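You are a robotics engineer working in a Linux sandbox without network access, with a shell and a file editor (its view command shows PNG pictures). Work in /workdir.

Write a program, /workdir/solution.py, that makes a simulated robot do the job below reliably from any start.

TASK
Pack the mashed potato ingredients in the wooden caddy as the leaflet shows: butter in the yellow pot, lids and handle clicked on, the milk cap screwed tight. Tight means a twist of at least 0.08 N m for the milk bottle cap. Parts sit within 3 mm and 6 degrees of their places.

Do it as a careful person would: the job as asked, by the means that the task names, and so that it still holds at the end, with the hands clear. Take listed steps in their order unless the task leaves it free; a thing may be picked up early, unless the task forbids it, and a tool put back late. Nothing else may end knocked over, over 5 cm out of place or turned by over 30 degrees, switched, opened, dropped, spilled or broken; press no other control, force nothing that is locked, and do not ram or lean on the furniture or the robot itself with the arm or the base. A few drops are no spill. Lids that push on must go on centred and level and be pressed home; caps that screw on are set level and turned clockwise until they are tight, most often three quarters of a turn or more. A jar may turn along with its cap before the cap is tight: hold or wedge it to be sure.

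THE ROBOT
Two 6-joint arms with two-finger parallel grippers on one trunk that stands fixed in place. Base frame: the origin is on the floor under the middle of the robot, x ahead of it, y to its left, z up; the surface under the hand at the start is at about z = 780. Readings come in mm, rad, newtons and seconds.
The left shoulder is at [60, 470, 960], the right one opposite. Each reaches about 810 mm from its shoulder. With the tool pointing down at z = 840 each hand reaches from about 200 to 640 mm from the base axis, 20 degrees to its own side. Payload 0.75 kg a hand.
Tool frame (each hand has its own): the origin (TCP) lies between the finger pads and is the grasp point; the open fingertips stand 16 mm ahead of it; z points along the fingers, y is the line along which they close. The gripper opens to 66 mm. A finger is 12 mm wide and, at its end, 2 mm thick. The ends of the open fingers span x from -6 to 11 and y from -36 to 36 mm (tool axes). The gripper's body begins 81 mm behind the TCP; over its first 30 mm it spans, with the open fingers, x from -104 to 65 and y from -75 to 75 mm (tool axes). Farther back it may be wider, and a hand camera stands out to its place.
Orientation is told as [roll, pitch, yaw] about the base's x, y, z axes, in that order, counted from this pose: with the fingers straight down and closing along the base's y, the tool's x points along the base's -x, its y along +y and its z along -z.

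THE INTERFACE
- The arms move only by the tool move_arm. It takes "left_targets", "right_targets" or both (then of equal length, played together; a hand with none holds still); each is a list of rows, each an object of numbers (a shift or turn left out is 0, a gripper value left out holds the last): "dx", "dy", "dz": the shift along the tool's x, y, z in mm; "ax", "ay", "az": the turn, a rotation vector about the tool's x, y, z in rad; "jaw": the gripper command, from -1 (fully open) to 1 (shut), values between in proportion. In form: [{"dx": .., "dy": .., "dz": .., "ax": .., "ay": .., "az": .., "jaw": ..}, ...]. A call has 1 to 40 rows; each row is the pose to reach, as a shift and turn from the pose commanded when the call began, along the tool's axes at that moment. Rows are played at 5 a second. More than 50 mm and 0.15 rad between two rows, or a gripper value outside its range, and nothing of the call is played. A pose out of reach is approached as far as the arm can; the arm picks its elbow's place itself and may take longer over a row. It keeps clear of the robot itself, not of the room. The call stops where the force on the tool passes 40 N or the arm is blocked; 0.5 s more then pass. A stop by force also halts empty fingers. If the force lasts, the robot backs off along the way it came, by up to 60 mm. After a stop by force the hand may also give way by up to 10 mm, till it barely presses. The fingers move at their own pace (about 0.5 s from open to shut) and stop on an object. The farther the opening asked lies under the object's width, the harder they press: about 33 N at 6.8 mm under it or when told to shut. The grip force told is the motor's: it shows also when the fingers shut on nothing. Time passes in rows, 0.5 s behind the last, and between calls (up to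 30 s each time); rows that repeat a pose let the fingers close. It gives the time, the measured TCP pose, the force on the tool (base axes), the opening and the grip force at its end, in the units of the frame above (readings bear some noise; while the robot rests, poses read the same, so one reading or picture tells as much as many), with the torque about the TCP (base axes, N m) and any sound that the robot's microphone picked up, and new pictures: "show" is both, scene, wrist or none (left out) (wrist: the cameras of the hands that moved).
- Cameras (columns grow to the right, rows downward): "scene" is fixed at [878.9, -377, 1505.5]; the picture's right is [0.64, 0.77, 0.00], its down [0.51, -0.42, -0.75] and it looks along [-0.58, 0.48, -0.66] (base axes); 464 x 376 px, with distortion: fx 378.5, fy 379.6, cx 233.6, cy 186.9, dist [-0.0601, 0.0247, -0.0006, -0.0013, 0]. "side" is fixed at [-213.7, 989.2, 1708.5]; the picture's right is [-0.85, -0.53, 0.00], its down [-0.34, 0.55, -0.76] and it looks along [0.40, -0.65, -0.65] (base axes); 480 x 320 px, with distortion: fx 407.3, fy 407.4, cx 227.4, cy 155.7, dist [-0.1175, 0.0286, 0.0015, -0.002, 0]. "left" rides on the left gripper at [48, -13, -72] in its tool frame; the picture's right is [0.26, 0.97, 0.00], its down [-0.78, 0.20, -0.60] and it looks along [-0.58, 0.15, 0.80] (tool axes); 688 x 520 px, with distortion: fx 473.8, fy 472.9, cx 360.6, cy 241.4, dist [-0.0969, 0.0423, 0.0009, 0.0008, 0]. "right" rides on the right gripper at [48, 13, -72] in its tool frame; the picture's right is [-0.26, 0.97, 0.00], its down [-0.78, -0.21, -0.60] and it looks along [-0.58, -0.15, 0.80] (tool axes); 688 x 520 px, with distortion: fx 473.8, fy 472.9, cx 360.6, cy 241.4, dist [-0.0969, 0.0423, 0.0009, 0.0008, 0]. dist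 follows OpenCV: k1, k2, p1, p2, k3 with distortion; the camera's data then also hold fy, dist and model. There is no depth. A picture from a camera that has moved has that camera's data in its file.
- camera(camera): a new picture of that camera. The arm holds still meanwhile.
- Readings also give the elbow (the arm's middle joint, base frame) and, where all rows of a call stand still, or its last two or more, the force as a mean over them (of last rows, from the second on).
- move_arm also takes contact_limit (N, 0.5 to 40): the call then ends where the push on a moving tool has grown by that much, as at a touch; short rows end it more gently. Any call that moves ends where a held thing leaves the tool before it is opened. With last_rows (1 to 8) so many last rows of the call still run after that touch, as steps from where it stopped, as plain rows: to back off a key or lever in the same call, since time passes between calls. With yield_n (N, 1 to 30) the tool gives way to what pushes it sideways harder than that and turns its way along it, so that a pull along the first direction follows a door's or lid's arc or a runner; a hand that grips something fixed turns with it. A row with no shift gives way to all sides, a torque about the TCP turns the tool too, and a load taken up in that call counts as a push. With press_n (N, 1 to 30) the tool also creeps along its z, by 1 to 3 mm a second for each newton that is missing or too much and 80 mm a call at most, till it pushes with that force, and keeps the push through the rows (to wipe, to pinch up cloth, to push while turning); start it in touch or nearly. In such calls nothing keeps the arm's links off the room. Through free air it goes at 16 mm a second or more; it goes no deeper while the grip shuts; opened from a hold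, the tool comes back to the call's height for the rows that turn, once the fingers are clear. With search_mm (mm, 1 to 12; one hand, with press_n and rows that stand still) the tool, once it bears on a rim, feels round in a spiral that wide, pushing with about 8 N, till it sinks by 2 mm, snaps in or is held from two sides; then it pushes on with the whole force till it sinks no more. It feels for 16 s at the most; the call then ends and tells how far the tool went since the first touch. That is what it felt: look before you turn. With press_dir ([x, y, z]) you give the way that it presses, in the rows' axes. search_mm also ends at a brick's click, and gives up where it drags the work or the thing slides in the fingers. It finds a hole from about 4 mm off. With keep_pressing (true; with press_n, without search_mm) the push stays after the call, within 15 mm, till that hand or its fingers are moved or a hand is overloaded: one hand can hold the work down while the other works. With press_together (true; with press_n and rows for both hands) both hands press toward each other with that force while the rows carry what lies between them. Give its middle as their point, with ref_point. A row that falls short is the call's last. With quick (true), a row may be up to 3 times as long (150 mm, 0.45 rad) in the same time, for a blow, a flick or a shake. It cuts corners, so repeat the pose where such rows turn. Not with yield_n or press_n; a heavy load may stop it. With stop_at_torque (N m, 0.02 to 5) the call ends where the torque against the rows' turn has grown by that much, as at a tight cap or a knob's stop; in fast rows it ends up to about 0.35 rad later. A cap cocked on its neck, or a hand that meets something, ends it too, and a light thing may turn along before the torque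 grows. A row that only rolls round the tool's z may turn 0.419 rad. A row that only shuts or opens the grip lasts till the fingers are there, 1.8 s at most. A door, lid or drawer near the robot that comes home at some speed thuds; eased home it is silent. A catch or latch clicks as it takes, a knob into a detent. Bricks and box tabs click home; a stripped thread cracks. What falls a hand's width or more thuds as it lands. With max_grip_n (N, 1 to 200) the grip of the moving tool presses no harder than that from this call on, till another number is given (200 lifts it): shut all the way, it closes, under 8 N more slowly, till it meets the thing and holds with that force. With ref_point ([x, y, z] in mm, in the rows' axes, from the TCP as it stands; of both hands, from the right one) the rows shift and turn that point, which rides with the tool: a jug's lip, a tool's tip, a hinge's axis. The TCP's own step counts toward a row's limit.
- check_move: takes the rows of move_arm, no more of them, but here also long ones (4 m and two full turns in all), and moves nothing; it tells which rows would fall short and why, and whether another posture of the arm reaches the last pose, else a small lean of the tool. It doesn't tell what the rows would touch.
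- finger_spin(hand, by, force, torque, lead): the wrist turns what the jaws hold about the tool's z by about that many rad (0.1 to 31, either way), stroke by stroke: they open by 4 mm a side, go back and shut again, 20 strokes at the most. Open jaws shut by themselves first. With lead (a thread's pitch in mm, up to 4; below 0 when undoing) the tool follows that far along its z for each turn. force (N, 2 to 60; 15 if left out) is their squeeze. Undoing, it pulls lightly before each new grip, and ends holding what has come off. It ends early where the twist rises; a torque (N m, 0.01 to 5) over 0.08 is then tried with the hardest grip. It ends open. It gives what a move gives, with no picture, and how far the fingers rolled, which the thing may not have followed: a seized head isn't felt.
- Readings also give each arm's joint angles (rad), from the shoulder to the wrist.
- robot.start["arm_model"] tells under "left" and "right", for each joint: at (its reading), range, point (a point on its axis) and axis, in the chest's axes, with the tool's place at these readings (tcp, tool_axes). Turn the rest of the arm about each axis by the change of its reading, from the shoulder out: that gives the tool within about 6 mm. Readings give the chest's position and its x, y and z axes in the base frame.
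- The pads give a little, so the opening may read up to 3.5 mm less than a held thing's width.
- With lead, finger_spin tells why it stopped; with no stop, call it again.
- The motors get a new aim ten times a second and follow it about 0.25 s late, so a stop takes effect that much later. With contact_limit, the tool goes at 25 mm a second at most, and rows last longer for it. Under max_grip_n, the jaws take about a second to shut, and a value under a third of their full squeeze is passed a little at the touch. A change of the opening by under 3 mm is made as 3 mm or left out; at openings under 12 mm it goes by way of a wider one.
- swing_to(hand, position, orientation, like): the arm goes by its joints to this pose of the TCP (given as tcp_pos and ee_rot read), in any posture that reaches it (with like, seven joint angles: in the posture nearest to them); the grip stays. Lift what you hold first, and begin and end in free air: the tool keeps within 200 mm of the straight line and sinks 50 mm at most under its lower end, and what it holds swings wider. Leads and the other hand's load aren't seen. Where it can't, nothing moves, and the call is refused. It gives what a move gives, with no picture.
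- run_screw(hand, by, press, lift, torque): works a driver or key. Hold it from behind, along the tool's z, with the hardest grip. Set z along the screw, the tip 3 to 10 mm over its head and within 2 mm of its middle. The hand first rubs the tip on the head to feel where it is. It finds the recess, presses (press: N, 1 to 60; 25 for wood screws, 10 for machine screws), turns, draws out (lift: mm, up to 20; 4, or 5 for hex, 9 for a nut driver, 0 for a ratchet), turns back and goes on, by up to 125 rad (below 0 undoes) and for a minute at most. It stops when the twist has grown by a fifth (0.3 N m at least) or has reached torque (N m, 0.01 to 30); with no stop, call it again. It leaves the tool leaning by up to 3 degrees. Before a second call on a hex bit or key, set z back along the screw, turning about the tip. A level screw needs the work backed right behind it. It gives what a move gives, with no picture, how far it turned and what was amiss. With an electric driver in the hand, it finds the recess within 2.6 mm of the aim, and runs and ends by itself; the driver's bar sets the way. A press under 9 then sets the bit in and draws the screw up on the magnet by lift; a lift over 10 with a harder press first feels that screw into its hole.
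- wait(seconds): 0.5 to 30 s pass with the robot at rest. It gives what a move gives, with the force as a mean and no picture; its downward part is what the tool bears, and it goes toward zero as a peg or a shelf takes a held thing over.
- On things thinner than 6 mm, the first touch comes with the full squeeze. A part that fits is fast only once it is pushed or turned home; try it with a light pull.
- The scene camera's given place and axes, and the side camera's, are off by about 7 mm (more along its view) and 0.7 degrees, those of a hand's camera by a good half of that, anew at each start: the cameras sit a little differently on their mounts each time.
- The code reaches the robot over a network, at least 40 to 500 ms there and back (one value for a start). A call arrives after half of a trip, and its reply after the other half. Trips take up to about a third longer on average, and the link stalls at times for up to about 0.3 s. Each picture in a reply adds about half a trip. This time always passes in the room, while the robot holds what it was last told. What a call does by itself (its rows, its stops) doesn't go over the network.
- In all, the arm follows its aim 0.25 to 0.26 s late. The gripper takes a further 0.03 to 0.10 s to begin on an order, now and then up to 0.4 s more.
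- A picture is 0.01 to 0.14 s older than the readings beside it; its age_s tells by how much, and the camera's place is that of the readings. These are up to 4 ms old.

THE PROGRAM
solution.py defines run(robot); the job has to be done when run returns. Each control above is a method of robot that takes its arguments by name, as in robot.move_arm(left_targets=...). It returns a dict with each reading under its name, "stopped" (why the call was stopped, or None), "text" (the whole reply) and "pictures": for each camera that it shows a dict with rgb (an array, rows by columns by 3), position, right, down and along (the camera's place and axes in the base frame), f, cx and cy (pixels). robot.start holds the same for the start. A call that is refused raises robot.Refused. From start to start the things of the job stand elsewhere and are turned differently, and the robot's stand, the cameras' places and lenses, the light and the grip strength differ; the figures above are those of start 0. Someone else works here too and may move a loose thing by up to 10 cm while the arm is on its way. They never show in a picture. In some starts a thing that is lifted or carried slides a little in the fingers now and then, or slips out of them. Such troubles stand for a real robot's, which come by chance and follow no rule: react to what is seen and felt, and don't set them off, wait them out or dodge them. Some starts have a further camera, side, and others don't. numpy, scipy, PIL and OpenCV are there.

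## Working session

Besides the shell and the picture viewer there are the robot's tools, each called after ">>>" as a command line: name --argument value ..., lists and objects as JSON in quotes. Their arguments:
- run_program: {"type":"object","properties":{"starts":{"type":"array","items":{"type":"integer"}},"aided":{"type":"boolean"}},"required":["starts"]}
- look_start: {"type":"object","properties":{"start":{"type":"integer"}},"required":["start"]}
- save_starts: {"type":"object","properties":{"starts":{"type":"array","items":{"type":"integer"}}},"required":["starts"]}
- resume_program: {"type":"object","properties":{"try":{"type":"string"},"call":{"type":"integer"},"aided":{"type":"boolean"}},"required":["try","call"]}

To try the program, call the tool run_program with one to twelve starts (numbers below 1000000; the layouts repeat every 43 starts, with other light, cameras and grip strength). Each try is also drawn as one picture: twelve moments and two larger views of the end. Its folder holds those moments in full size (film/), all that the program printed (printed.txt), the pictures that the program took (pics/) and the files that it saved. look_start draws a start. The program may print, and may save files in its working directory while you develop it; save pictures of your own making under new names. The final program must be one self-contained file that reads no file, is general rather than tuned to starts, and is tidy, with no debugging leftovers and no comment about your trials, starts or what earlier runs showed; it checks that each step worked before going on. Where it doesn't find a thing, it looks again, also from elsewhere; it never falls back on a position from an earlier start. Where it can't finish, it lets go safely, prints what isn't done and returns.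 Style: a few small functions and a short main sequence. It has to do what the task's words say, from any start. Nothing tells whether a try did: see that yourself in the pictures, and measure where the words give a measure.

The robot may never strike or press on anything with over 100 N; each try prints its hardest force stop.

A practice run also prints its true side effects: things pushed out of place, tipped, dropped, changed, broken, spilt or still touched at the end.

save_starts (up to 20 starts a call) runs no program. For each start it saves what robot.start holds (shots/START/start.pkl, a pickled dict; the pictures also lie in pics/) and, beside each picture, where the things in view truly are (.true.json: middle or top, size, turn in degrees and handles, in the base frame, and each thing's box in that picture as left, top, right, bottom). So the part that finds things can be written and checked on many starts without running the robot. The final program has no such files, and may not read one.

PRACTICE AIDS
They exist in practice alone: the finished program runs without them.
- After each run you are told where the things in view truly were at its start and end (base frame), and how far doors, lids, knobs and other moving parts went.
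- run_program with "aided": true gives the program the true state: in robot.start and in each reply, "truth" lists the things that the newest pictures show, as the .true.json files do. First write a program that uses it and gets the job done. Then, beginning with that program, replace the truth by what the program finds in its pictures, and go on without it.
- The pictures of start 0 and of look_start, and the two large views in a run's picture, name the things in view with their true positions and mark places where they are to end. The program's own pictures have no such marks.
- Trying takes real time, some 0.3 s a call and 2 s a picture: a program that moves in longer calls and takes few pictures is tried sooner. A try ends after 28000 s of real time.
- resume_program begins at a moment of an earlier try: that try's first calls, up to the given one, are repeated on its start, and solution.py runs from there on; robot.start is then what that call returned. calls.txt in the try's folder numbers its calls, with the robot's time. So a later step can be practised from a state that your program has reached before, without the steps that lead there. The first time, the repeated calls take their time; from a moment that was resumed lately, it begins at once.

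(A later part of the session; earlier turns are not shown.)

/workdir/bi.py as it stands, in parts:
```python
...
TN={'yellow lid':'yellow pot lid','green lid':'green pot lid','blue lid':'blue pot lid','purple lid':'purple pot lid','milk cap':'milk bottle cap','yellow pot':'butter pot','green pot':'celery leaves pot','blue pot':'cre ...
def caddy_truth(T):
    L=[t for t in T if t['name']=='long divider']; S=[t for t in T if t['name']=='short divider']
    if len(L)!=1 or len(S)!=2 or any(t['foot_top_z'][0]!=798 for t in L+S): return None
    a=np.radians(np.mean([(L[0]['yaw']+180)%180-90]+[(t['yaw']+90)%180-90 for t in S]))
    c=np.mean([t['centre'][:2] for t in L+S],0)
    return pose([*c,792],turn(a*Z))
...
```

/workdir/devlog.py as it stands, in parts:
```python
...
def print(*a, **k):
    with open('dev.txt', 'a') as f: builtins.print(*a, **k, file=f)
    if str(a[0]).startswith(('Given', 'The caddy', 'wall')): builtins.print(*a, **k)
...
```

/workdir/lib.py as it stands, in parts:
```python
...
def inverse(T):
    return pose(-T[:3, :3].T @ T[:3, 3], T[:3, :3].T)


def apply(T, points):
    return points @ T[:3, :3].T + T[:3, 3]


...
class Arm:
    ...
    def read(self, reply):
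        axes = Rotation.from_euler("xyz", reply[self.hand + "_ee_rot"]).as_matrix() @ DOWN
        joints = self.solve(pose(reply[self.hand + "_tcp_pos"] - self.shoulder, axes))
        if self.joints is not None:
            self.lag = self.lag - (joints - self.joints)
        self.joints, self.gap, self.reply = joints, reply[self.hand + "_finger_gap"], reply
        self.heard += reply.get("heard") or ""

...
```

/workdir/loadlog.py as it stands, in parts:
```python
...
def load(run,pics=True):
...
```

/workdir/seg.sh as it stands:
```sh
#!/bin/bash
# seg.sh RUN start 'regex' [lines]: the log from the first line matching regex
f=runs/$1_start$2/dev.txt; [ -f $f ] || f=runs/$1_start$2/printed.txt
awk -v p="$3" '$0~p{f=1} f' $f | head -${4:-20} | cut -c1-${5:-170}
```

>>> run_program --starts '[29,11,45,48,50,51,53,55,57,59,61,63]' --aided true

```text
start 29: the program ran to its end; ended at 1970 s after 714 calls; force stops 0; side effects: none; picture: runs/044_start29/film.png
truly, at the start (base frame, mm): long divider middle [510.0, -330.0, 811.0], turned -90.0 degrees; short divider middle [465.0, -330.0, 811.0], turned -90.0 degrees; short divider middle [420.0, -330.0, 811.0], turned -90.0 degrees; garlic pot middle [280.0, 355.0, 820.0], turned 22.0 degrees; celery leaves pot middle [303.0, 240.0, 820.0], turned -90.0 degrees; cream cheese pot middle [303.0, 155.0, 820.0], turned -90.0 degrees; butter pot middle [385.0, 360.0, 820.0], turned -53.0 degrees; butter cube middle [393.0, 240.0, 804.0], turned -78.0 degrees; small milk bottle middle [313.0, -245.0, 837.0], turned -90.0 degrees; salt shaker middle [447.0, -526.0, 794.0], turned -178.0 degrees; pepper shaker middle [371.0, -494.0, 811.0], turned 164.0 degrees; purple pot lid middle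 [483.0, 240.0, 798.0], turned -90.0 degrees; green pot lid middle [393.0, 155.0, 798.0], turned -90.0 degrees; blue pot lid middle [490.0, 355.0, 798.0], turned 173.0 degrees; yellow pot lid middle [483.0, 155.0, 798.0], turned -90.0 degrees; milk bottle cap middle [298.0, -315.0, 799.0], turned -90.0 degrees
truly, at the end (base frame, mm): long divider middle [363.0, -44.0, 817.0], turned -89.0 degrees; short divider middle [365.0, -81.0, 817.0], turned -179.0 degrees; short divider middle [363.0, -8.0, 817.0], turned -179.0 degrees; garlic pot middle [326.0, 28.0, 826.0], turned 4.0 degrees; celery leaves pot middle [327.0, -46.0, 826.0], turned -99.0 degrees; cream cheese pot middle [398.0, 29.0, 826.0], turned -86.0 degrees; butter pot middle [401.0, -44.0, 826.0], turned -25.0 degrees; butter cube middle [401.0, -46.0, 826.0], turned -146.0 degrees; small milk bottle middle [402.0, -119.0, 843.0], turned -98.0 degrees; salt shaker middle [328.0, -102.0, 829.0], turned 41.0 degrees; pepper shaker middle [329.0, -137.0, 829.0], turned -115.0 degrees; purple pot lid middle [326.0, 28.0, 853.0], turned -124.0 degrees; green pot lid middle [327.0, -46.0, 853.0], turned -126.0 degrees; blue pot lid middle [398.0, 29.0, 853.0], turned 142.0 degrees; yellow pot lid middle [401.0, -44.0, 853.0], turned -99.0 degrees; milk bottle cap middle [402.0, -119.0, 885.0], turned 80.0 degrees
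The caddy is packed.
wall 3585 waited 3061 cpu 188 MB 305 calls 714

start 11: the program ran to its end; ended at 1903 s after 714 calls; force stops 0; side effects: none; picture: runs/044_start11/film.png
truly, at the start (base frame, mm): long divider middle [510.0, -280.0, 811.0], turned -90.0 degrees; short divider middle [465.0, -280.0, 811.0], turned -90.0 degrees; short divider middle [420.0, -280.0, 811.0], turned -90.0 degrees; garlic pot middle [303.0, 375.0, 820.0], turned -90.0 degrees; celery leaves pot middle [303.0, 290.0, 820.0], turned -90.0 degrees; cream cheese pot middle [303.0, 205.0, 820.0], turned -90.0 degrees; butter pot middle [393.0, 375.0, 820.0], turned -90.0 degrees; butter cube middle [393.0, 290.0, 804.0], turned -78.0 degrees; small milk bottle middle [313.0, -195.0, 837.0], turned -90.0 degrees; salt shaker middle [416.0, -167.0, 823.0], turned 128.0 degrees; pepper shaker middle [430.0, -469.0, 794.0], turned -179.0 degrees; purple pot lid middle [483.0, 290.0, 798.0], turned -90.0 degrees; green pot lid middle [393.0, 205.0, 798.0], turned -90.0 degrees; blue pot lid middle [483.0, 375.0, 798.0], turned -90.0 degrees; yellow pot lid middle [483.0, 205.0, 798.0], turned -90.0 degrees; milk bottle cap middle [298.0, -265.0, 799.0], turned -90.0 degrees
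truly, at the end (base frame, mm): long divider middle [363.0, 6.0, 817.0], turned -89.0 degrees; short divider middle [364.0, -31.0, 817.0], turned -179.0 degrees; short divider middle [363.0, 43.0, 817.0], turned -179.0 degrees; garlic pot middle [324.0, 78.0, 826.0], turned -108.0 degrees; celery leaves pot middle [326.0, 6.0, 826.0], turned -98.0 degrees; cream cheese pot middle [400.0, 80.0, 826.0], turned -89.0 degrees; butter pot middle [401.0, 6.0, 826.0], turned -134.0 degrees; butter cube middle [399.0, 11.0, 826.0], turned -158.0 degrees; small milk bottle middle [401.0, -69.0, 843.0], turned -104.0 degrees; salt shaker middle [328.0, -51.0, 829.0], turned 174.0 degrees; pepper shaker middle [329.0, -86.0, 829.0], turned 109.0 degrees; purple pot lid middle [324.0, 78.0, 853.0], turned -127.0 degrees; green pot lid middle [326.0, 6.0, 853.0], turned -84.0 degrees; blue pot lid middle [400.0, 80.0, 853.0], turned -120.0 degrees; yellow pot lid middle [401.0, 6.0, 853.0], turned -143.0 degrees; milk bottle cap middle [401.0, -69.0, 885.0], turned 67.0 degrees
The caddy is packed.
wall 3368 waited 2871 cpu 182 MB 306 calls 714

start 45: the program ran to its end; ended at 2014 s after 824 calls; force stops 0; side effects: none; picture: runs/044_start45/film.png
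truly, at the start (base frame, mm): long divider middle [510.0, -180.0, 811.0], turned -90.0 degrees; short divider middle [465.0, -180.0, 811.0], turned -90.0 degrees; short divider middle [420.0, -180.0, 811.0], turned -90.0 degrees; garlic pot middle [315.0, 499.0, 820.0], turned -2.0 degrees; celery leaves pot middle [303.0, 390.0, 820.0], turned -90.0 degrees; cream cheese pot middle [303.0, 305.0, 820.0], turned -90.0 degrees; butter pot middle [393.0, 475.0, 820.0], turned -90.0 degrees; butter cube middle [393.0, 390.0, 804.0], turned -78.0 degrees; small milk bottle middle [313.0, -95.0, 837.0], turned -90.0 degrees; salt shaker middle [358.0, -220.0, 823.0], turned -90.0 degrees; pepper shaker middle [278.0, -337.0, 811.0], turned -5.0 degrees; purple pot lid middle [483.0, 390.0, 798.0], turned -90.0 degrees; green pot lid middle [393.0, 305.0, 798.0], turned -90.0 degrees; blue pot lid middle [483.0, 475.0, 798.0], turned -90.0 degrees; yellow pot lid middle [483.0, 305.0, 798.0], turned -90.0 degrees; milk bottle cap middle [298.0, -165.0, 799.0], turned -90.0 degrees
truly, at the end (base frame, mm): long divider middle [362.0, 104.0, 817.0], turned -90.0 degrees; short divider middle [362.0, 67.0, 817.0], turned -180.0 degrees; short divider middle [362.0, 141.0, 817.0], turned 0.0 degrees; garlic pot middle [325.0, 177.0, 826.0], turned -55.0 degrees; celery leaves pot middle [324.0, 103.0, 826.0], turned -78.0 degrees; cream cheese pot middle [399.0, 178.0, 826.0], turned -102.0 degrees; butter pot middle [396.0, 104.0, 826.0], turned -143.0 degrees; butter cube middle [395.0, 104.0, 826.0], turned -149.0 degrees; small milk bottle middle [399.0, 28.0, 843.0], turned 111.0 degrees; salt shaker middle [326.0, 47.0, 829.0], turned -52.0 degrees; pepper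 shaker middle [326.0, 13.0, 829.0], turned 44.0 degrees; purple pot lid middle [325.0, 177.0, 853.0], turned -122.0 degrees; green pot lid middle [324.0, 103.0, 853.0], turned -130.0 degrees; blue pot lid middle [399.0, 178.0, 853.0], turned -143.0 degrees; yellow pot lid middle [396.0, 104.0, 853.0], turned -111.0 degrees; milk bottle cap middle [399.0, 28.0, 885.0], turned -3.0 degrees
The caddy is packed.
wall 3455 waited 2931 cpu 193 MB 312 calls 824

start 48: the program ran to its end; ended at 2094 s after 780 calls; force stops 0; side effects: none; picture: runs/044_start48/film.png
truly, at the start (base frame, mm): long divider middle [560.0, -330.0, 811.0], turned -90.0 degrees; short divider middle [515.0, -330.0, 811.0], turned -90.0 degrees; short divider middle [470.0, -330.0, 811.0], turned -90.0 degrees; garlic pot middle [340.0, 390.0, 814.0], turned 25.0 degrees; celery leaves pot middle [353.0, 240.0, 820.0], turned -90.0 degrees; cream cheese pot middle [353.0, 155.0, 820.0], turned -90.0 degrees; butter pot middle [447.0, 332.0, 820.0], turned 90.0 degrees; butter cube middle [443.0, 240.0, 804.0], turned -78.0 degrees; small milk bottle middle [363.0, -245.0, 837.0], turned -90.0 degrees; salt shaker middle [449.0, -499.0, 811.0], turned 17.0 degrees; pepper shaker middle [464.0, -222.0, 823.0], turned -86.0 degrees; purple pot lid middle [533.0, 240.0, 798.0], turned -90.0 degrees; green pot lid middle [443.0, 155.0, 798.0], turned -90.0 degrees; blue pot lid middle [533.0, 325.0, 798.0], turned -90.0 degrees; yellow pot lid middle [533.0, 155.0, 798.0], turned -90.0 degrees; milk bottle cap middle [348.0, -315.0, 799.0], turned -90.0 degrees
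truly, at the end (base frame, mm): long divider middle [414.0, -46.0, 817.0], turned -89.0 degrees; short divider middle [415.0, -83.0, 817.0], turned -179.0 degrees; short divider middle [414.0, -9.0, 817.0], turned -179.0 degrees; garlic pot middle [376.0, 27.0, 826.0], turned 7.0 degrees; celery leaves pot middle [377.0, -47.0, 826.0], turned -123.0 degrees; cream cheese pot middle [450.0, 28.0, 826.0], turned -87.0 degrees; butter pot middle [452.0, -47.0, 826.0], turned 91.0 degrees; butter cube middle [452.0, -43.0, 826.0], turned -150.0 degrees; small milk bottle middle [453.0, -119.0, 843.0], turned -90.0 degrees; salt shaker middle [379.0, -103.0, 829.0], turned 113.0 degrees; pepper shaker middle [380.0, -138.0, 829.0], turned -6.0 degrees; purple pot lid middle [376.0, 27.0, 853.0], turned -115.0 degrees; green pot lid middle [377.0, -47.0, 853.0], turned -102.0 degrees; blue pot lid middle [450.0, 28.0, 853.0], turned -115.0 degrees; yellow pot lid middle [452.0, -47.0, 853.0], turned -131.0 degrees; milk bottle cap middle [453.0, -119.0, 885.0], turned 70.0 degrees
The caddy is packed.
wall 3540 waited 3016 cpu 197 MB 303 calls 780

start 50: the program ran to its end; ended at 1830 s after 707 calls; force stops 0; side effects: none; picture: runs/044_start50/film.png
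truly, at the start (base frame, mm): long divider middle [460.0, -280.0, 811.0], turned -90.0 degrees; short divider middle [415.0, -280.0, 811.0], turned -90.0 degrees; short divider middle [370.0, -280.0, 811.0], turned -90.0 degrees; garlic pot middle [215.0, 406.0, 820.0], turned -81.0 degrees; celery leaves pot middle [253.0, 290.0, 820.0], turned -90.0 degrees; cream cheese pot middle [253.0, 205.0, 820.0], turned -90.0 degrees; butter pot middle [332.0, 419.0, 820.0], turned 21.0 degrees; butter cube middle [343.0, 290.0, 804.0], turned -78.0 degrees; small milk bottle middle [263.0, -195.0, 837.0], turned -90.0 degrees; salt shaker middle [308.0, -320.0, 823.0], turned -90.0 degrees; pepper shaker middle [314.0, -459.0, 811.0], turned 36.0 degrees; purple pot lid middle [433.0, 290.0, 798.0], turned -90.0 degrees; green pot lid middle [343.0, 205.0, 798.0], turned -90.0 degrees; blue pot lid middle [410.0, 379.0, 798.0], turned -3.0 degrees; yellow pot lid middle [433.0, 205.0, 798.0], turned -90.0 degrees; milk bottle cap middle [257.0, -446.0, 787.0], turned -36.0 degrees
truly, at the end (base frame, mm): long divider middle [311.0, 3.0, 817.0], turned -89.0 degrees; short divider middle [313.0, -34.0, 817.0], turned -179.0 degrees; short divider middle [311.0, 40.0, 817.0], turned -179.0 degrees; garlic pot middle [274.0, 77.0, 826.0], turned -93.0 degrees; celery leaves pot middle [275.0, 1.0, 826.0], turned -91.0 degrees; cream cheese pot middle [347.0, 79.0, 826.0], turned -79.0 degrees; butter pot middle [350.0, 4.0, 826.0], turned -6.0 degrees; butter cube middle [350.0, 3.0, 826.0], turned -178.0 degrees; small milk bottle middle [351.0, -71.0, 843.0], turned -107.0 degrees; salt shaker middle [277.0, -54.0, 829.0], turned -13.0 degrees; pepper shaker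 middle [277.0, -90.0, 829.0], turned 121.0 degrees; purple pot lid middle [274.0, 77.0, 853.0], turned -120.0 degrees; green pot lid middle [275.0, 1.0, 853.0], turned -127.0 degrees; blue pot lid middle [347.0, 79.0, 853.0], turned -48.0 degrees; yellow pot lid middle [350.0, 4.0, 853.0], turned -116.0 degrees; milk bottle cap middle [351.0, -71.0, 885.0], turned 124.0 degrees
The caddy is packed.
wall 3332 waited 2856 cpu 172 MB 308 calls 707

start 51: the program ran to its end; ended at 2404 s after 825 calls; force stops 0; side effects: none; picture: runs/044_start51/film.png
truly, at the start (base frame, mm): long divider middle [610.0, -230.0, 811.0], turned -90.0 degrees; short divider middle [565.0, -230.0, 811.0], turned -90.0 degrees; short divider middle [520.0, -230.0, 811.0], turned -90.0 degrees; garlic pot middle [374.0, 408.0, 820.0], turned -100.0 degrees; celery leaves pot middle [403.0, 340.0, 820.0], turned -90.0 degrees; cream cheese pot middle [403.0, 255.0, 820.0], turned -90.0 degrees; butter pot middle [495.0, 444.0, 820.0], turned -7.0 degrees; butter cube middle [493.0, 340.0, 804.0], turned -78.0 degrees; small milk bottle middle [413.0, -145.0, 837.0], turned -90.0 degrees; salt shaker middle [559.0, -115.0, 823.0], turned -175.0 degrees; pepper shaker middle [492.0, -419.0, 811.0], turned -144.0 degrees; purple pot lid middle [583.0, 340.0, 798.0], turned -90.0 degrees; green pot lid middle [493.0, 255.0, 798.0], turned -90.0 degrees; blue pot lid middle [583.0, 425.0, 798.0], turned -90.0 degrees; yellow pot lid middle [583.0, 255.0, 798.0], turned -90.0 degrees; milk bottle cap middle [417.0, -422.0, 787.0], turned 137.0 degrees
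truly, at the end (base frame, mm): long divider middle [467.0, 49.0, 817.0], turned -90.0 degrees; short divider middle [468.0, 12.0, 817.0], turned -180.0 degrees; short divider middle [467.0, 86.0, 817.0], turned 0.0 degrees; garlic pot middle [430.0, 123.0, 826.0], turned -123.0 degrees; celery leaves pot middle [429.0, 49.0, 826.0], turned -103.0 degrees; cream cheese pot middle [503.0, 125.0, 826.0], turned -111.0 degrees; butter pot middle [504.0, 50.0, 826.0], turned -43.0 degrees; butter cube middle [506.0, 49.0, 826.0], turned -140.0 degrees; small milk bottle middle [504.0, -26.0, 843.0], turned 131.0 degrees; salt shaker middle [543.0, -155.0, 807.0], turned -179.0 degrees; pepper shaker middle [492.0, -419.0, 811.0], turned -144.0 degrees; purple pot lid middle [430.0, 123.0, 853.0], turned -120.0 degrees; green pot lid middle [429.0, 49.0, 853.0], turned -100.0 degrees; blue pot lid middle [503.0, 125.0, 853.0], turned -152.0 degrees; yellow pot lid middle [504.0, 50.0, 853.0], turned -103.0 degrees; milk bottle cap middle [504.0, -26.0, 885.0], turned -72.0 degrees
Given up: the salt does not come to sit in its place. Still to pack: ['salt', 'pepper', 'salt top', 'pepper top', 'handle']
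wall 3986 waited 3014 cpu 597 MB 313 calls 825

start 53: the program ran to its end; ended at 1898 s after 739 calls; force stops 0; side effects: none; picture: runs/044_start53/film.png
truly, at the start (base frame, mm): long divider middle [510.0, -280.0, 811.0], turned -90.0 degrees; short divider middle [465.0, -280.0, 811.0], turned -90.0 degrees; short divider middle [420.0, -280.0, 811.0], turned -90.0 degrees; garlic pot middle [308.0, 395.0, 820.0], turned 153.0 degrees; celery leaves pot middle [303.0, 290.0, 820.0], turned -90.0 degrees; cream cheese pot middle [303.0, 205.0, 820.0], turned -90.0 degrees; butter pot middle [403.0, 373.0, 820.0], turned 67.0 degrees; butter cube middle [393.0, 290.0, 804.0], turned -78.0 degrees; small milk bottle middle [313.0, -195.0, 837.0], turned -90.0 degrees; salt shaker middle [349.0, -466.0, 811.0], turned 82.0 degrees; pepper shaker middle [415.0, -466.0, 794.0], turned 0.0 degrees; purple pot lid middle [483.0, 290.0, 798.0], turned -90.0 degrees; green pot lid middle [393.0, 205.0, 798.0], turned -90.0 degrees; blue pot lid middle [483.0, 375.0, 798.0], turned -90.0 degrees; yellow pot lid middle [483.0, 205.0, 798.0], turned -90.0 degrees; milk bottle cap middle [298.0, -265.0, 799.0], turned -90.0 degrees
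truly, at the end (base frame, mm): long divider middle [363.0, 3.0, 817.0], turned -88.0 degrees; short divider middle [364.0, -34.0, 817.0], turned -178.0 degrees; short divider middle [362.0, 40.0, 817.0], turned -178.0 degrees; garlic pot middle [324.0, 76.0, 826.0], turned 135.0 degrees; celery leaves pot middle [326.0, 0.0, 826.0], turned -95.0 degrees; cream cheese pot middle [399.0, 77.0, 826.0], turned -84.0 degrees; butter pot middle [399.0, 4.0, 826.0], turned 32.0 degrees; butter cube middle [396.0, 7.0, 826.0], turned -143.0 degrees; small milk bottle middle [403.0, -69.0, 843.0], turned -81.0 degrees; salt shaker middle [327.0, -56.0, 829.0], turned 178.0 degrees; pepper shaker middle [329.0, -89.0, 829.0], turned -70.0 degrees; purple pot lid middle [324.0, 76.0, 853.0], turned -124.0 degrees; green pot lid middle [326.0, 0.0, 853.0], turned -93.0 degrees; blue pot lid middle [399.0, 77.0, 853.0], turned -128.0 degrees; yellow pot lid middle [399.0, 4.0, 853.0], turned -144.0 degrees; milk bottle cap middle [403.0, -69.0, 885.0], turned 94.0 degrees
The caddy is packed.
wall 3253 waited 2787 cpu 170 MB 297 calls 739

start 55: the program ran to its end; ended at 1930 s after 732 calls; force stops 0; side effects: none; picture: runs/044_start55/film.png
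truly, at the start (base frame, mm): long divider middle [510.0, -230.0, 811.0], turned -90.0 degrees; short divider middle [465.0, -230.0, 811.0], turned -90.0 degrees; short divider middle [420.0, -230.0, 811.0], turned -90.0 degrees; garlic pot middle [286.0, 422.0, 820.0], turned -9.0 degrees; celery leaves pot middle [303.0, 340.0, 820.0], turned -90.0 degrees; cream cheese pot middle [303.0, 255.0, 820.0], turned -90.0 degrees; butter pot middle [385.0, 415.0, 820.0], turned -55.0 degrees; butter cube middle [393.0, 340.0, 804.0], turned -78.0 degrees; small milk bottle middle [313.0, -145.0, 837.0], turned -90.0 degrees; salt shaker middle [358.0, -270.0, 823.0], turned -90.0 degrees; pepper shaker middle [322.0, -410.0, 811.0], turned 14.0 degrees; purple pot lid middle [483.0, 340.0, 798.0], turned -90.0 degrees; green pot lid middle [393.0, 255.0, 798.0], turned -90.0 degrees; blue pot lid middle [483.0, 466.0, 798.0], turned 101.0 degrees; yellow pot lid middle [483.0, 255.0, 798.0], turned -90.0 degrees; milk bottle cap middle [298.0, -215.0, 799.0], turned -90.0 degrees
truly, at the end (base frame, mm): long divider middle [364.0, 51.0, 817.0], turned -90.0 degrees; short divider middle [365.0, 14.0, 817.0], turned 180.0 degrees; short divider middle [364.0, 88.0, 817.0], turned 0.0 degrees; garlic pot middle [328.0, 125.0, 826.0], turned -37.0 degrees; celery leaves pot middle [329.0, 51.0, 826.0], turned -102.0 degrees; cream cheese pot middle [402.0, 124.0, 826.0], turned -100.0 degrees; butter pot middle [402.0, 51.0, 826.0], turned -94.0 degrees; butter cube middle [402.0, 52.0, 826.0], turned -165.0 degrees; small milk bottle middle [401.0, -24.0, 843.0], turned -116.0 degrees; salt shaker middle [328.0, -7.0, 829.0], turned -34.0 degrees; pepper shaker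 middle [327.0, -42.0, 829.0], turned 100.0 degrees; purple pot lid middle [328.0, 125.0, 853.0], turned -133.0 degrees; green pot lid middle [329.0, 51.0, 853.0], turned -147.0 degrees; blue pot lid middle [402.0, 124.0, 853.0], turned 60.0 degrees; yellow pot lid middle [402.0, 51.0, 853.0], turned -115.0 degrees; milk bottle cap middle [401.0, -24.0, 885.0], turned 61.0 degrees
The caddy is packed.
wall 3350 waited 2884 cpu 178 MB 297 calls 732

start 57: the program ran to its end; ended at 2081 s after 820 calls; force stops 0; side effects: none; picture: runs/044_start57/film.png
truly, at the start (base frame, mm): long divider middle [460.0, -330.0, 811.0], turned -90.0 degrees; short divider middle [415.0, -330.0, 811.0], turned -90.0 degrees; short divider middle [370.0, -330.0, 811.0], turned -90.0 degrees; garlic pot middle [253.0, 325.0, 820.0], turned -90.0 degrees; celery leaves pot middle [253.0, 240.0, 820.0], turned -90.0 degrees; cream cheese pot middle [253.0, 155.0, 820.0], turned -90.0 degrees; butter pot middle [355.0, 337.0, 820.0], turned -53.0 degrees; butter cube middle [343.0, 240.0, 804.0], turned -78.0 degrees; small milk bottle middle [263.0, -245.0, 837.0], turned -90.0 degrees; salt shaker middle [308.0, -370.0, 823.0], turned -90.0 degrees; pepper shaker middle [348.0, -512.0, 811.0], turned -116.0 degrees; purple pot lid middle [433.0, 240.0, 798.0], turned -90.0 degrees; green pot lid middle [343.0, 155.0, 798.0], turned -90.0 degrees; blue pot lid middle [433.0, 325.0, 798.0], turned -90.0 degrees; yellow pot lid middle [433.0, 155.0, 798.0], turned -90.0 degrees; milk bottle cap middle [271.0, -501.0, 787.0], turned 51.0 degrees
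truly, at the end (base frame, mm): long divider middle [312.0, -49.0, 817.0], turned -89.0 degrees; short divider middle [313.0, -86.0, 817.0], turned -179.0 degrees; short divider middle [312.0, -12.0, 817.0], turned -179.0 degrees; garlic pot middle [275.0, 24.0, 826.0], turned -101.0 degrees; celery leaves pot middle [274.0, -50.0, 826.0], turned -88.0 degrees; cream cheese pot middle [348.0, 26.0, 826.0], turned -87.0 degrees; butter pot middle [350.0, -49.0, 826.0], turned -109.0 degrees; butter cube middle [349.0, -47.0, 826.0], turned -62.0 degrees; small milk bottle middle [351.0, -123.0, 843.0], turned -97.0 degrees; salt shaker middle [276.0, -106.0, 829.0], turned -32.0 degrees; pepper shaker middle [277.0, -141.0, 829.0], turned -27.0 degrees; purple pot lid middle [275.0, 24.0, 853.0], turned -116.0 degrees; green pot lid middle [274.0, -50.0, 853.0], turned -110.0 degrees; blue pot lid middle [348.0, 26.0, 853.0], turned -153.0 degrees; yellow pot lid middle [350.0, -49.0, 853.0], turned -131.0 degrees; milk bottle cap middle [351.0, -123.0, 885.0], turned -23.0 degrees
The caddy is packed.
wall 3687 waited 3305 cpu 146 MB 300 calls 820

start 59: the program ran to its end; ended at 1824 s after 712 calls; force stops 0; side effects: none; picture: runs/044_start59/film.png
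truly, at the start (base frame, mm): long divider middle [610.0, -330.0, 811.0], turned -90.0 degrees; short divider middle [565.0, -330.0, 811.0], turned -90.0 degrees; short divider middle [520.0, -330.0, 811.0], turned -90.0 degrees; garlic pot middle [390.0, 388.0, 815.0], turned 34.0 degrees; celery leaves pot middle [403.0, 240.0, 820.0], turned -90.0 degrees; cream cheese pot middle [403.0, 155.0, 820.0], turned -90.0 degrees; butter pot middle [493.0, 325.0, 820.0], turned -90.0 degrees; butter cube middle [493.0, 240.0, 804.0], turned -78.0 degrees; small milk bottle middle [413.0, -245.0, 837.0], turned -90.0 degrees; salt shaker middle [476.0, -222.0, 823.0], turned -86.0 degrees; pepper shaker middle [359.0, -490.0, 811.0], turned 8.0 degrees; purple pot lid middle [583.0, 240.0, 798.0], turned -90.0 degrees; green pot lid middle [493.0, 155.0, 798.0], turned -90.0 degrees; blue pot lid middle [582.0, 375.0, 797.0], turned -75.0 degrees; yellow pot lid middle [583.0, 155.0, 798.0], turned -90.0 degrees; milk bottle cap middle [398.0, -315.0, 799.0], turned -90.0 degrees
truly, at the end (base frame, mm): long divider middle [463.0, -47.0, 817.0], turned -88.0 degrees; short divider middle [465.0, -84.0, 817.0], turned -178.0 degrees; short divider middle [462.0, -11.0, 817.0], turned -178.0 degrees; garlic pot middle [425.0, 24.0, 826.0], turned -68.0 degrees; celery leaves pot middle [426.0, -49.0, 826.0], turned -79.0 degrees; cream cheese pot middle [498.0, 28.0, 826.0], turned -81.0 degrees; butter pot middle [501.0, -47.0, 826.0], turned -55.0 degrees; butter cube middle [503.0, -48.0, 826.0], turned -73.0 degrees; small milk bottle middle [502.0, -120.0, 843.0], turned -106.0 degrees; salt shaker middle [430.0, -106.0, 829.0], turned -19.0 degrees; pepper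 shaker middle [429.0, -141.0, 829.0], turned 82.0 degrees; purple pot lid middle [425.0, 24.0, 853.0], turned -113.0 degrees; green pot lid middle [426.0, -49.0, 853.0], turned -112.0 degrees; blue pot lid middle [498.0, 28.0, 853.0], turned 179.0 degrees; yellow pot lid middle [501.0, -47.0, 853.0], turned -41.0 degrees; milk bottle cap middle [502.0, -120.0, 885.0], turned 78.0 degrees
The caddy is packed.
wall 3295 waited 2798 cpu 172 MB 313 calls 712

start 61: the program ran to its end; ended at 2438 s after 964 calls; force stops 0; side effects: none; picture: runs/044_start61/film.png
truly, at the start (base frame, mm): long divider middle [610.0, -230.0, 811.0], turned -90.0 degrees; short divider middle [565.0, -230.0, 811.0], turned -90.0 degrees; short divider middle [520.0, -230.0, 811.0], turned -90.0 degrees; garlic pot middle [387.0, 466.0, 820.0], turned 35.0 degrees; celery leaves pot middle [403.0, 340.0, 820.0], turned -90.0 degrees; cream cheese pot middle [403.0, 255.0, 820.0], turned -90.0 degrees; butter pot middle [479.0, 463.0, 820.0], turned -124.0 degrees; butter cube middle [493.0, 340.0, 804.0], turned -78.0 degrees; small milk bottle middle [413.0, -145.0, 837.0], turned -90.0 degrees; salt shaker middle [357.0, -9.0, 823.0], turned -103.0 degrees; pepper shaker middle [368.0, -421.0, 794.0], turned -179.0 degrees; purple pot lid middle [583.0, 340.0, 798.0], turned -90.0 degrees; green pot lid middle [493.0, 255.0, 798.0], turned -90.0 degrees; blue pot lid middle [572.0, 453.0, 798.0], turned 160.0 degrees; yellow pot lid middle [583.0, 255.0, 798.0], turned -90.0 degrees; milk bottle cap middle [398.0, -215.0, 799.0], turned -90.0 degrees
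truly, at the end (base frame, mm): long divider middle [460.0, 59.0, 817.0], turned -92.0 degrees; short divider middle [459.0, 21.0, 817.0], turned 178.0 degrees; short divider middle [461.0, 95.0, 817.0], turned -2.0 degrees; garlic pot middle [428.0, 134.0, 826.0], turned -3.0 degrees; celery leaves pot middle [423.0, 61.0, 826.0], turned -114.0 degrees; cream cheese pot middle [499.0, 131.0, 826.0], turned -115.0 degrees; butter pot middle [496.0, 61.0, 826.0], turned -148.0 degrees; butter cube middle [492.0, 65.0, 826.0], turned -137.0 degrees; small milk bottle middle [492.0, -14.0, 843.0], turned 133.0 degrees; salt shaker middle [421.0, 3.0, 829.0], turned -106.0 degrees; pepper shaker middle [419.0, -31.0, 829.0], turned 136.0 degrees; purple pot lid middle [428.0, 134.0, 853.0], turned -123.0 degrees; green pot lid middle [423.0, 61.0, 853.0], turned -126.0 degrees; blue pot lid middle [499.0, 131.0, 853.0], turned 110.0 degrees; yellow pot lid middle [496.0, 61.0, 853.0], turned -114.0 degrees; milk bottle cap middle [492.0, -14.0, 885.0], turned -67.0 degrees
The caddy is packed.
wall 4150 waited 3581 cpu 238 MB 302 calls 964

start 63: the program ran to its end; ended at 1831 s after 716 calls; force stops 0; side effects: none; picture: runs/044_start63/film.png
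truly, at the start (base frame, mm): long divider middle [510.0, -230.0, 811.0], turned -90.0 degrees; short divider middle [465.0, -230.0, 811.0], turned -90.0 degrees; short divider middle [420.0, -230.0, 811.0], turned -90.0 degrees; garlic pot middle [316.0, 518.0, 805.0], turned 180.0 degrees; celery leaves pot middle [303.0, 340.0, 820.0], turned -90.0 degrees; cream cheese pot middle [303.0, 255.0, 820.0], turned -90.0 degrees; butter pot middle [393.0, 425.0, 820.0], turned -90.0 degrees; butter cube middle [538.0, 209.0, 804.0], turned 88.0 degrees; small milk bottle middle [313.0, -145.0, 837.0], turned -90.0 degrees; salt shaker middle [262.0, -401.0, 811.0], turned -152.0 degrees; pepper shaker middle [325.0, -396.0, 811.0], turned 152.0 degrees; purple pot lid middle [483.0, 340.0, 798.0], turned -90.0 degrees; green pot lid middle [393.0, 255.0, 798.0], turned -90.0 degrees; blue pot lid middle [486.0, 465.0, 798.0], turned -26.0 degrees; yellow pot lid middle [483.0, 255.0, 798.0], turned -90.0 degrees; milk bottle cap middle [412.0, -119.0, 799.0], turned -82.0 degrees
truly, at the end (base frame, mm): long divider middle [364.0, 51.0, 817.0], turned -89.0 degrees; short divider middle [366.0, 14.0, 817.0], turned -179.0 degrees; short divider middle [364.0, 88.0, 817.0], turned 1.0 degrees; garlic pot middle [327.0, 123.0, 826.0], turned -115.0 degrees; celery leaves pot middle [328.0, 50.0, 826.0], turned -105.0 degrees; cream cheese pot middle [400.0, 125.0, 826.0], turned -99.0 degrees; butter pot middle [402.0, 52.0, 826.0], turned -136.0 degrees; butter cube middle [399.0, 56.0, 826.0], turned 124.0 degrees; small milk bottle middle [404.0, -24.0, 843.0], turned -111.0 degrees; salt shaker middle [329.0, -8.0, 829.0], turned -78.0 degrees; pepper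 shaker middle [330.0, -41.0, 829.0], turned -155.0 degrees; purple pot lid middle [327.0, 123.0, 853.0], turned -119.0 degrees; green pot lid middle [328.0, 50.0, 853.0], turned -95.0 degrees; blue pot lid middle [400.0, 125.0, 853.0], turned -96.0 degrees; yellow pot lid middle [402.0, 52.0, 853.0], turned -142.0 degrees; milk bottle cap middle [404.0, -24.0, 885.0], turned 54.0 degrees
The caddy is packed.
wall 3401 waited 2844 cpu 202 MB 311 calls 716
```

```bash
cd /workdir; cat > acc2.py <<'EOF'
from bi import *
import re
P={'yellow lid':(37,0),'green lid':(-37,0),'blue lid':(37,74),'purple lid':(-37,74),'milk cap':(37,-74)}
A=[]
for d in sorted(sum((glob.glob('runs/%s_*'%r) for r in sys.argv[1:]),[])):
    L=loadlog.load(d,False); T={}
    txt=open(d+'/dev.txt').read(); s=d[5:].ljust(13)
    last=[o['truth'] for n,k,o in L if o.get('truth') and caddy_truth(o['truth']) is not None]
    for k,p in P.items():
        t=[(caddy_truth(T),t) for T in last[-30:] for t in T if t['name']==TN[k]]
        seen=re.findall(r'off %s \[([^\]]*)\]'%k,txt)
        if t and seen:
            true=apply(inverse(t[-1][0]),np.array(t[-1][1]['centre']))[:2]-p; A.append(true)
            s+=' %d (%4.1f %4.1f|%4.1f %4.1f)%s'%(len(seen),*np.array(seen[-1].split(),float)[:2],*true,'*' if np.hypot(*true)>2.6 else ' ')
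    print(s)
print(np.mean(A,0),np.std(A,0))
EOF
python3 acc2.py 044; grep -h ^mount runs/044*/dev.txt | awk '{printf "%s ", $3}'; echo; grep Trying runs/044*/dev.txt | cut -c6-150 | uniq -c
```

```text
044_start11   3 (-0.4 -0.7| 0.7 -0.7)  3 (-0.9  1.0|-0.3  0.7)  4 ( 0.2 -0.4| 1.0 -0.7)  3 (-1.2 -0.1|-1.1 -1.3)  3 ( 0.1 -1.3|-0.6 -1.6) 
044_start29   3 (-0.2 -0.6| 0.3 -0.3)  3 ( 0.2 -0.2| 0.3 -1.0)  3 (-1.5 -1.2|-1.4 -1.3)  3 ( 0.5 -0.5| 0.6 -1.0)  3 ( 0.0 -0.7| 0.0 -1.3) 
044_start45   5 (-0.2 -0.3|-3.0  0.0)* 3 (-2.0 -0.2|-1.0 -1.0)  3 ( 0.1  0.6| 0.0  0.0)  3 (-0.4  0.4| 0.0 -1.0)  5 ( 0.1 -2.0| 0.0 -2.0) 
044_start48   3 ( 0.3 -1.3| 0.6 -1.7)  5 (-2.1  0.9|-0.3 -0.3)  3 (-0.6 -0.1|-0.0 -0.6)  3 (-1.2  0.7|-0.1 -0.3)  4 (-0.2  0.1| 0.4  0.3) 
044_start50   4 (-0.5  1.0| 1.3  0.3)  3 (-0.7 -0.7| 0.3 -1.4)  3 (-0.9  1.2|-0.3  1.4)  3 (-0.4  1.1| 0.6  0.6)  4 ( 0.7 -0.3| 1.0 -0.7) 
044_start51   1 (-1.4  1.2|-0.3  1.0)  1 (-1.8  0.3|-1.3  0.0)  1 (-1.2  1.6|-1.3  2.0)  1 (-0.6  0.3|-0.3  0.0)  1 (-0.9 -0.9|-0.3 -1.0) 
044_start53   4 (-0.3  0.2|-1.0 -0.3)  3 (-0.9 -1.1|-0.1 -1.7)  3 (-0.4 -0.3| 1.6 -1.3)  3 (-0.6  1.0| 0.6  0.3)  3 ( 0.3  1.1| 0.5  0.6) 
044_start55   3 (-0.9  1.2| 0.7  0.0)  4 ( 0.8  0.7| 1.7  0.0)  3 (-0.3 -0.1| 0.7 -1.0)  3 (-0.4  0.4| 0.7  0.0)  3 (-0.2  0.1|-0.3 -1.0) 
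044_start57   4 ( 0.5 -0.2| 0.7 -0.7)  3 (-1.0  0.1|-1.3 -0.3)  3 (-1.3  0.2|-0.0  0.4)  3 ( 0.1  0.0| 0.9 -0.4)  4 ( 0.8 -0.7| 0.4 -0.7) 
044_start59   3 (-1.3 -0.3| 0.7 -1.0)  3 (-0.9  0.2|-0.4 -0.4)  3 (-0.8  0.2| 0.3  0.1)  3 (-0.7 -0.2| 1.2 -1.4)  3 (-0.8  0.2|-0.9  0.0) 
044_start61   3 (-2.0 -1.4|-1.1  3.9)* 4 (-0.3  0.9|-0.1  1.4)  5 ( 0.0  1.5|-0.6 -0.0)  5 (-0.1  0.3| 2.4  0.5)  13 (-0.6  3.2|-2.5  2.8)*
044_start63   3 (-0.2  1.4| 0.3  0.3)  3 (-0.1  0.4| 0.3 -0.4)  3 (-0.5  0.7|-0.4 -0.6)  3 ( 0.5 -0.8| 0.6 -1.4)  3 ( 0.6 -2.0| 1.0 -1.7) 
[ 0.03 -0.28] [0.94 1.07]
0.91 0.79 0.91 0.92 0.86 0.92 0.85 0.92 0.87 0.88 0.91 0.90 0.92 0.90 0.90 0.87 0.93 0.88 0.92 0.93 0.93 0.91 0.86 0.90 
      1 044_start29/dev.txt:Trying again: the purple pot is not where it was, or out of reach
      1 044_start45/dev.txt:Trying again: the green pot is not where it was, or out of reach
      1 044_start48/dev.txt:Trying again: the purple pot is not where it was, or out of reach
      1 044_start50/dev.txt:Trying again: the green lid is not where it was, or out of reach
      1 044_start50/dev.txt:Trying again: the cap does not get tight
      1 044_start51/dev.txt:Trying again: the right hand was stopped: stopped in row 5 (right hand): the held thing left the tool; the commanded pose is 
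      9 044_start51/dev.txt:Trying again: the salt is not where it was, or out of reach
      2 044_start51/dev.txt:Trying again: the salt is not to be seen
      1 044_start57/dev.txt:Trying again: the cap does not get tight
      1 044_start61/dev.txt:Trying again: the pepper does not settle
      1 044_start61/dev.txt:Trying again: the pepper is not where it was, or out of reach
      9 044_start61/dev.txt:Trying again: the milk cap is not where it was, or out of reach
```

```bash
cd /workdir && grep "seek" runs/044_start51/dev.txt | head -16; ./seg.sh 044 51 '^salt' 50
```

```text
    seek blue lid 0.64 [114.9 374.6 -1.1 0.1]
    seek green lid 0.72 [25.1 204.9 -0.8 0.4]
    seek purple lid 0.76 [115.1 289.4 -0.8 0.3]
    seek yellow lid 0.77 [115.5 205.1 -1.0 0.5]
    seek blue pot 0.58 [-64.9 204.8 0.5 0.1]
    seek green pot 0.57 [-64.5 289.0 0.4 0.4]
    seek purple pot 0.52 [-93.3 357.0 0.4 0.3]
    seek yellow pot 0.70 [27.0 393.1 0.2 0.3]
    seek butter 0.72 [25.0 289.4 -0.5 0.6]
    seek milk bottle 0.61 [-55.3 -195.4 0.5 0.2]
    seek milk cap 0.65 [-50.9 -472.8 -11.9 0.1]
    seek pepper 0.64 [24.8 -469.2 -12.8 0.4]
    seek salt 0.66 [90.7 -165.2 0.4 0.2]
    seek pepper top 0.74 [-110.9 -137.3 -0.4 0.2]
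    seek salt top 0.68 [-72.9 -320.0 -0.6 0.1]
    seek salt 0.62 [74.5 -172.8 14.2 89.3]
salt right True cost 0.18 tilt 15 t1395 call 528
    spot salt q0.85 n101 [-0.5 -0.0 -0.1 -0.0 0.1 -0.0]
    grip [0.6 -0.4 0.8 0.0 0.1 -0.2] F [1.1 0.9 0.0] gap 26.5 
Trying again: the right hand was stopped: stopped in row 5 (right hand): the held thing left the tool; the commanded pose is now the measured one
    track caddy q0.70 n559 [0.8 0.5 -1.1 -0.0 0.3 -0.1]
    seek salt 0.62 [74.5 -172.8 14.2 89.3]
salt left True cost inf False t1433 call 546
Trying again: the salt is not where it was, or out of reach
    track caddy q0.70 n569 [0.6 0.5 0.1 0.1 -0.1 -0.0]
    seek salt 0.56 [74.2 -235.9 16.2 89.1]
salt left True cost inf False t1494 call 558
Trying again: the salt is not where it was, or out of reach
    track caddy q0.70 n557 [-0.2 -0.6 -0.1 -0.1 -0.0 0.0]
    seek salt 0.60 [74.5 -172.9 14.6 89.5]
salt left True cost inf False t1543 call 570
Trying again: the salt is not where it was, or out of reach
    track caddy q0.70 n556 [-0.4 0.3 0.1 0.0 0.1 0.0]
    seek salt 0.51 [74.5 -173.0 14.4 89.2]
    seek salt 0.62 [74.9 -230.4 15.7 92.2]
salt left True cost inf False t1646 call 599
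Trying again: the salt is not where it was, or out of reach
    track caddy q0.69 n560 [0.3 -0.3 0.0 -0.0 -0.0 -0.1]
    seek salt 0.52 [74.5 -173.1 14.3 89.2]
salt left True cost inf False t1694 call 611
Trying again: the salt is not where it was, or out of reach
    track caddy q0.70 n569 [-0.1 -0.0 0.1 0.0 -0.0 0.0]
    seek salt 0.47 [74.4 -173.0 14.5 88.7]
    seek salt 0.54 [73.7 -232.2 17.8 93.5]
salt left True cost inf False t1796 call 640
Trying again: the salt is not where it was, or out of reach
    track caddy q0.70 n554 [0.1 0.1 -0.3 0.0 -0.0 0.1]
    seek salt 0.48 [74.3 -173.3 14.6 88.8]
    seek salt 0.46 [73.6 -234.0 17.2 91.3]
salt left True cost inf False t1890 call 669
Trying again: the salt is not where it was, or out of reach
    track caddy q0.69 n564 [0.0 -0.3 0.5 -0.0 -0.0 -0.1]
    seek salt 0.46 [74.9 -172.9 13.8 89.1]
    seek salt 0.49 [74.8 -172.9 14.0 88.5]
salt left True cost inf False t1983 call 698
Trying again: the salt is not where it was, or out of reach
    track caddy q0.70 n568 [0.2 0.3 -0.2 0.1 0.0 -0.0]
    seek salt 0.38 [74.5 -173.0 14.2 89.3]
    seek salt 0.44 [74.6 -230.5 16.0 92.2]
salt left True cost inf False t2082 call 727
Trying again: the salt is not where it was, or out of reach
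    track caddy q0.70 n561 [-0.3 -0.0 -0.1 -0.1 0.1 0.0]
    seek salt 0.39 [74.3 -173.2 14.5 89.1]
    seek salt 0.38 [75.6 -172.6 11.8 80.9]
    seek salt 0.35 [190.0 -48.8 1.3 100.8]
Trying again: the salt is not to be seen
```

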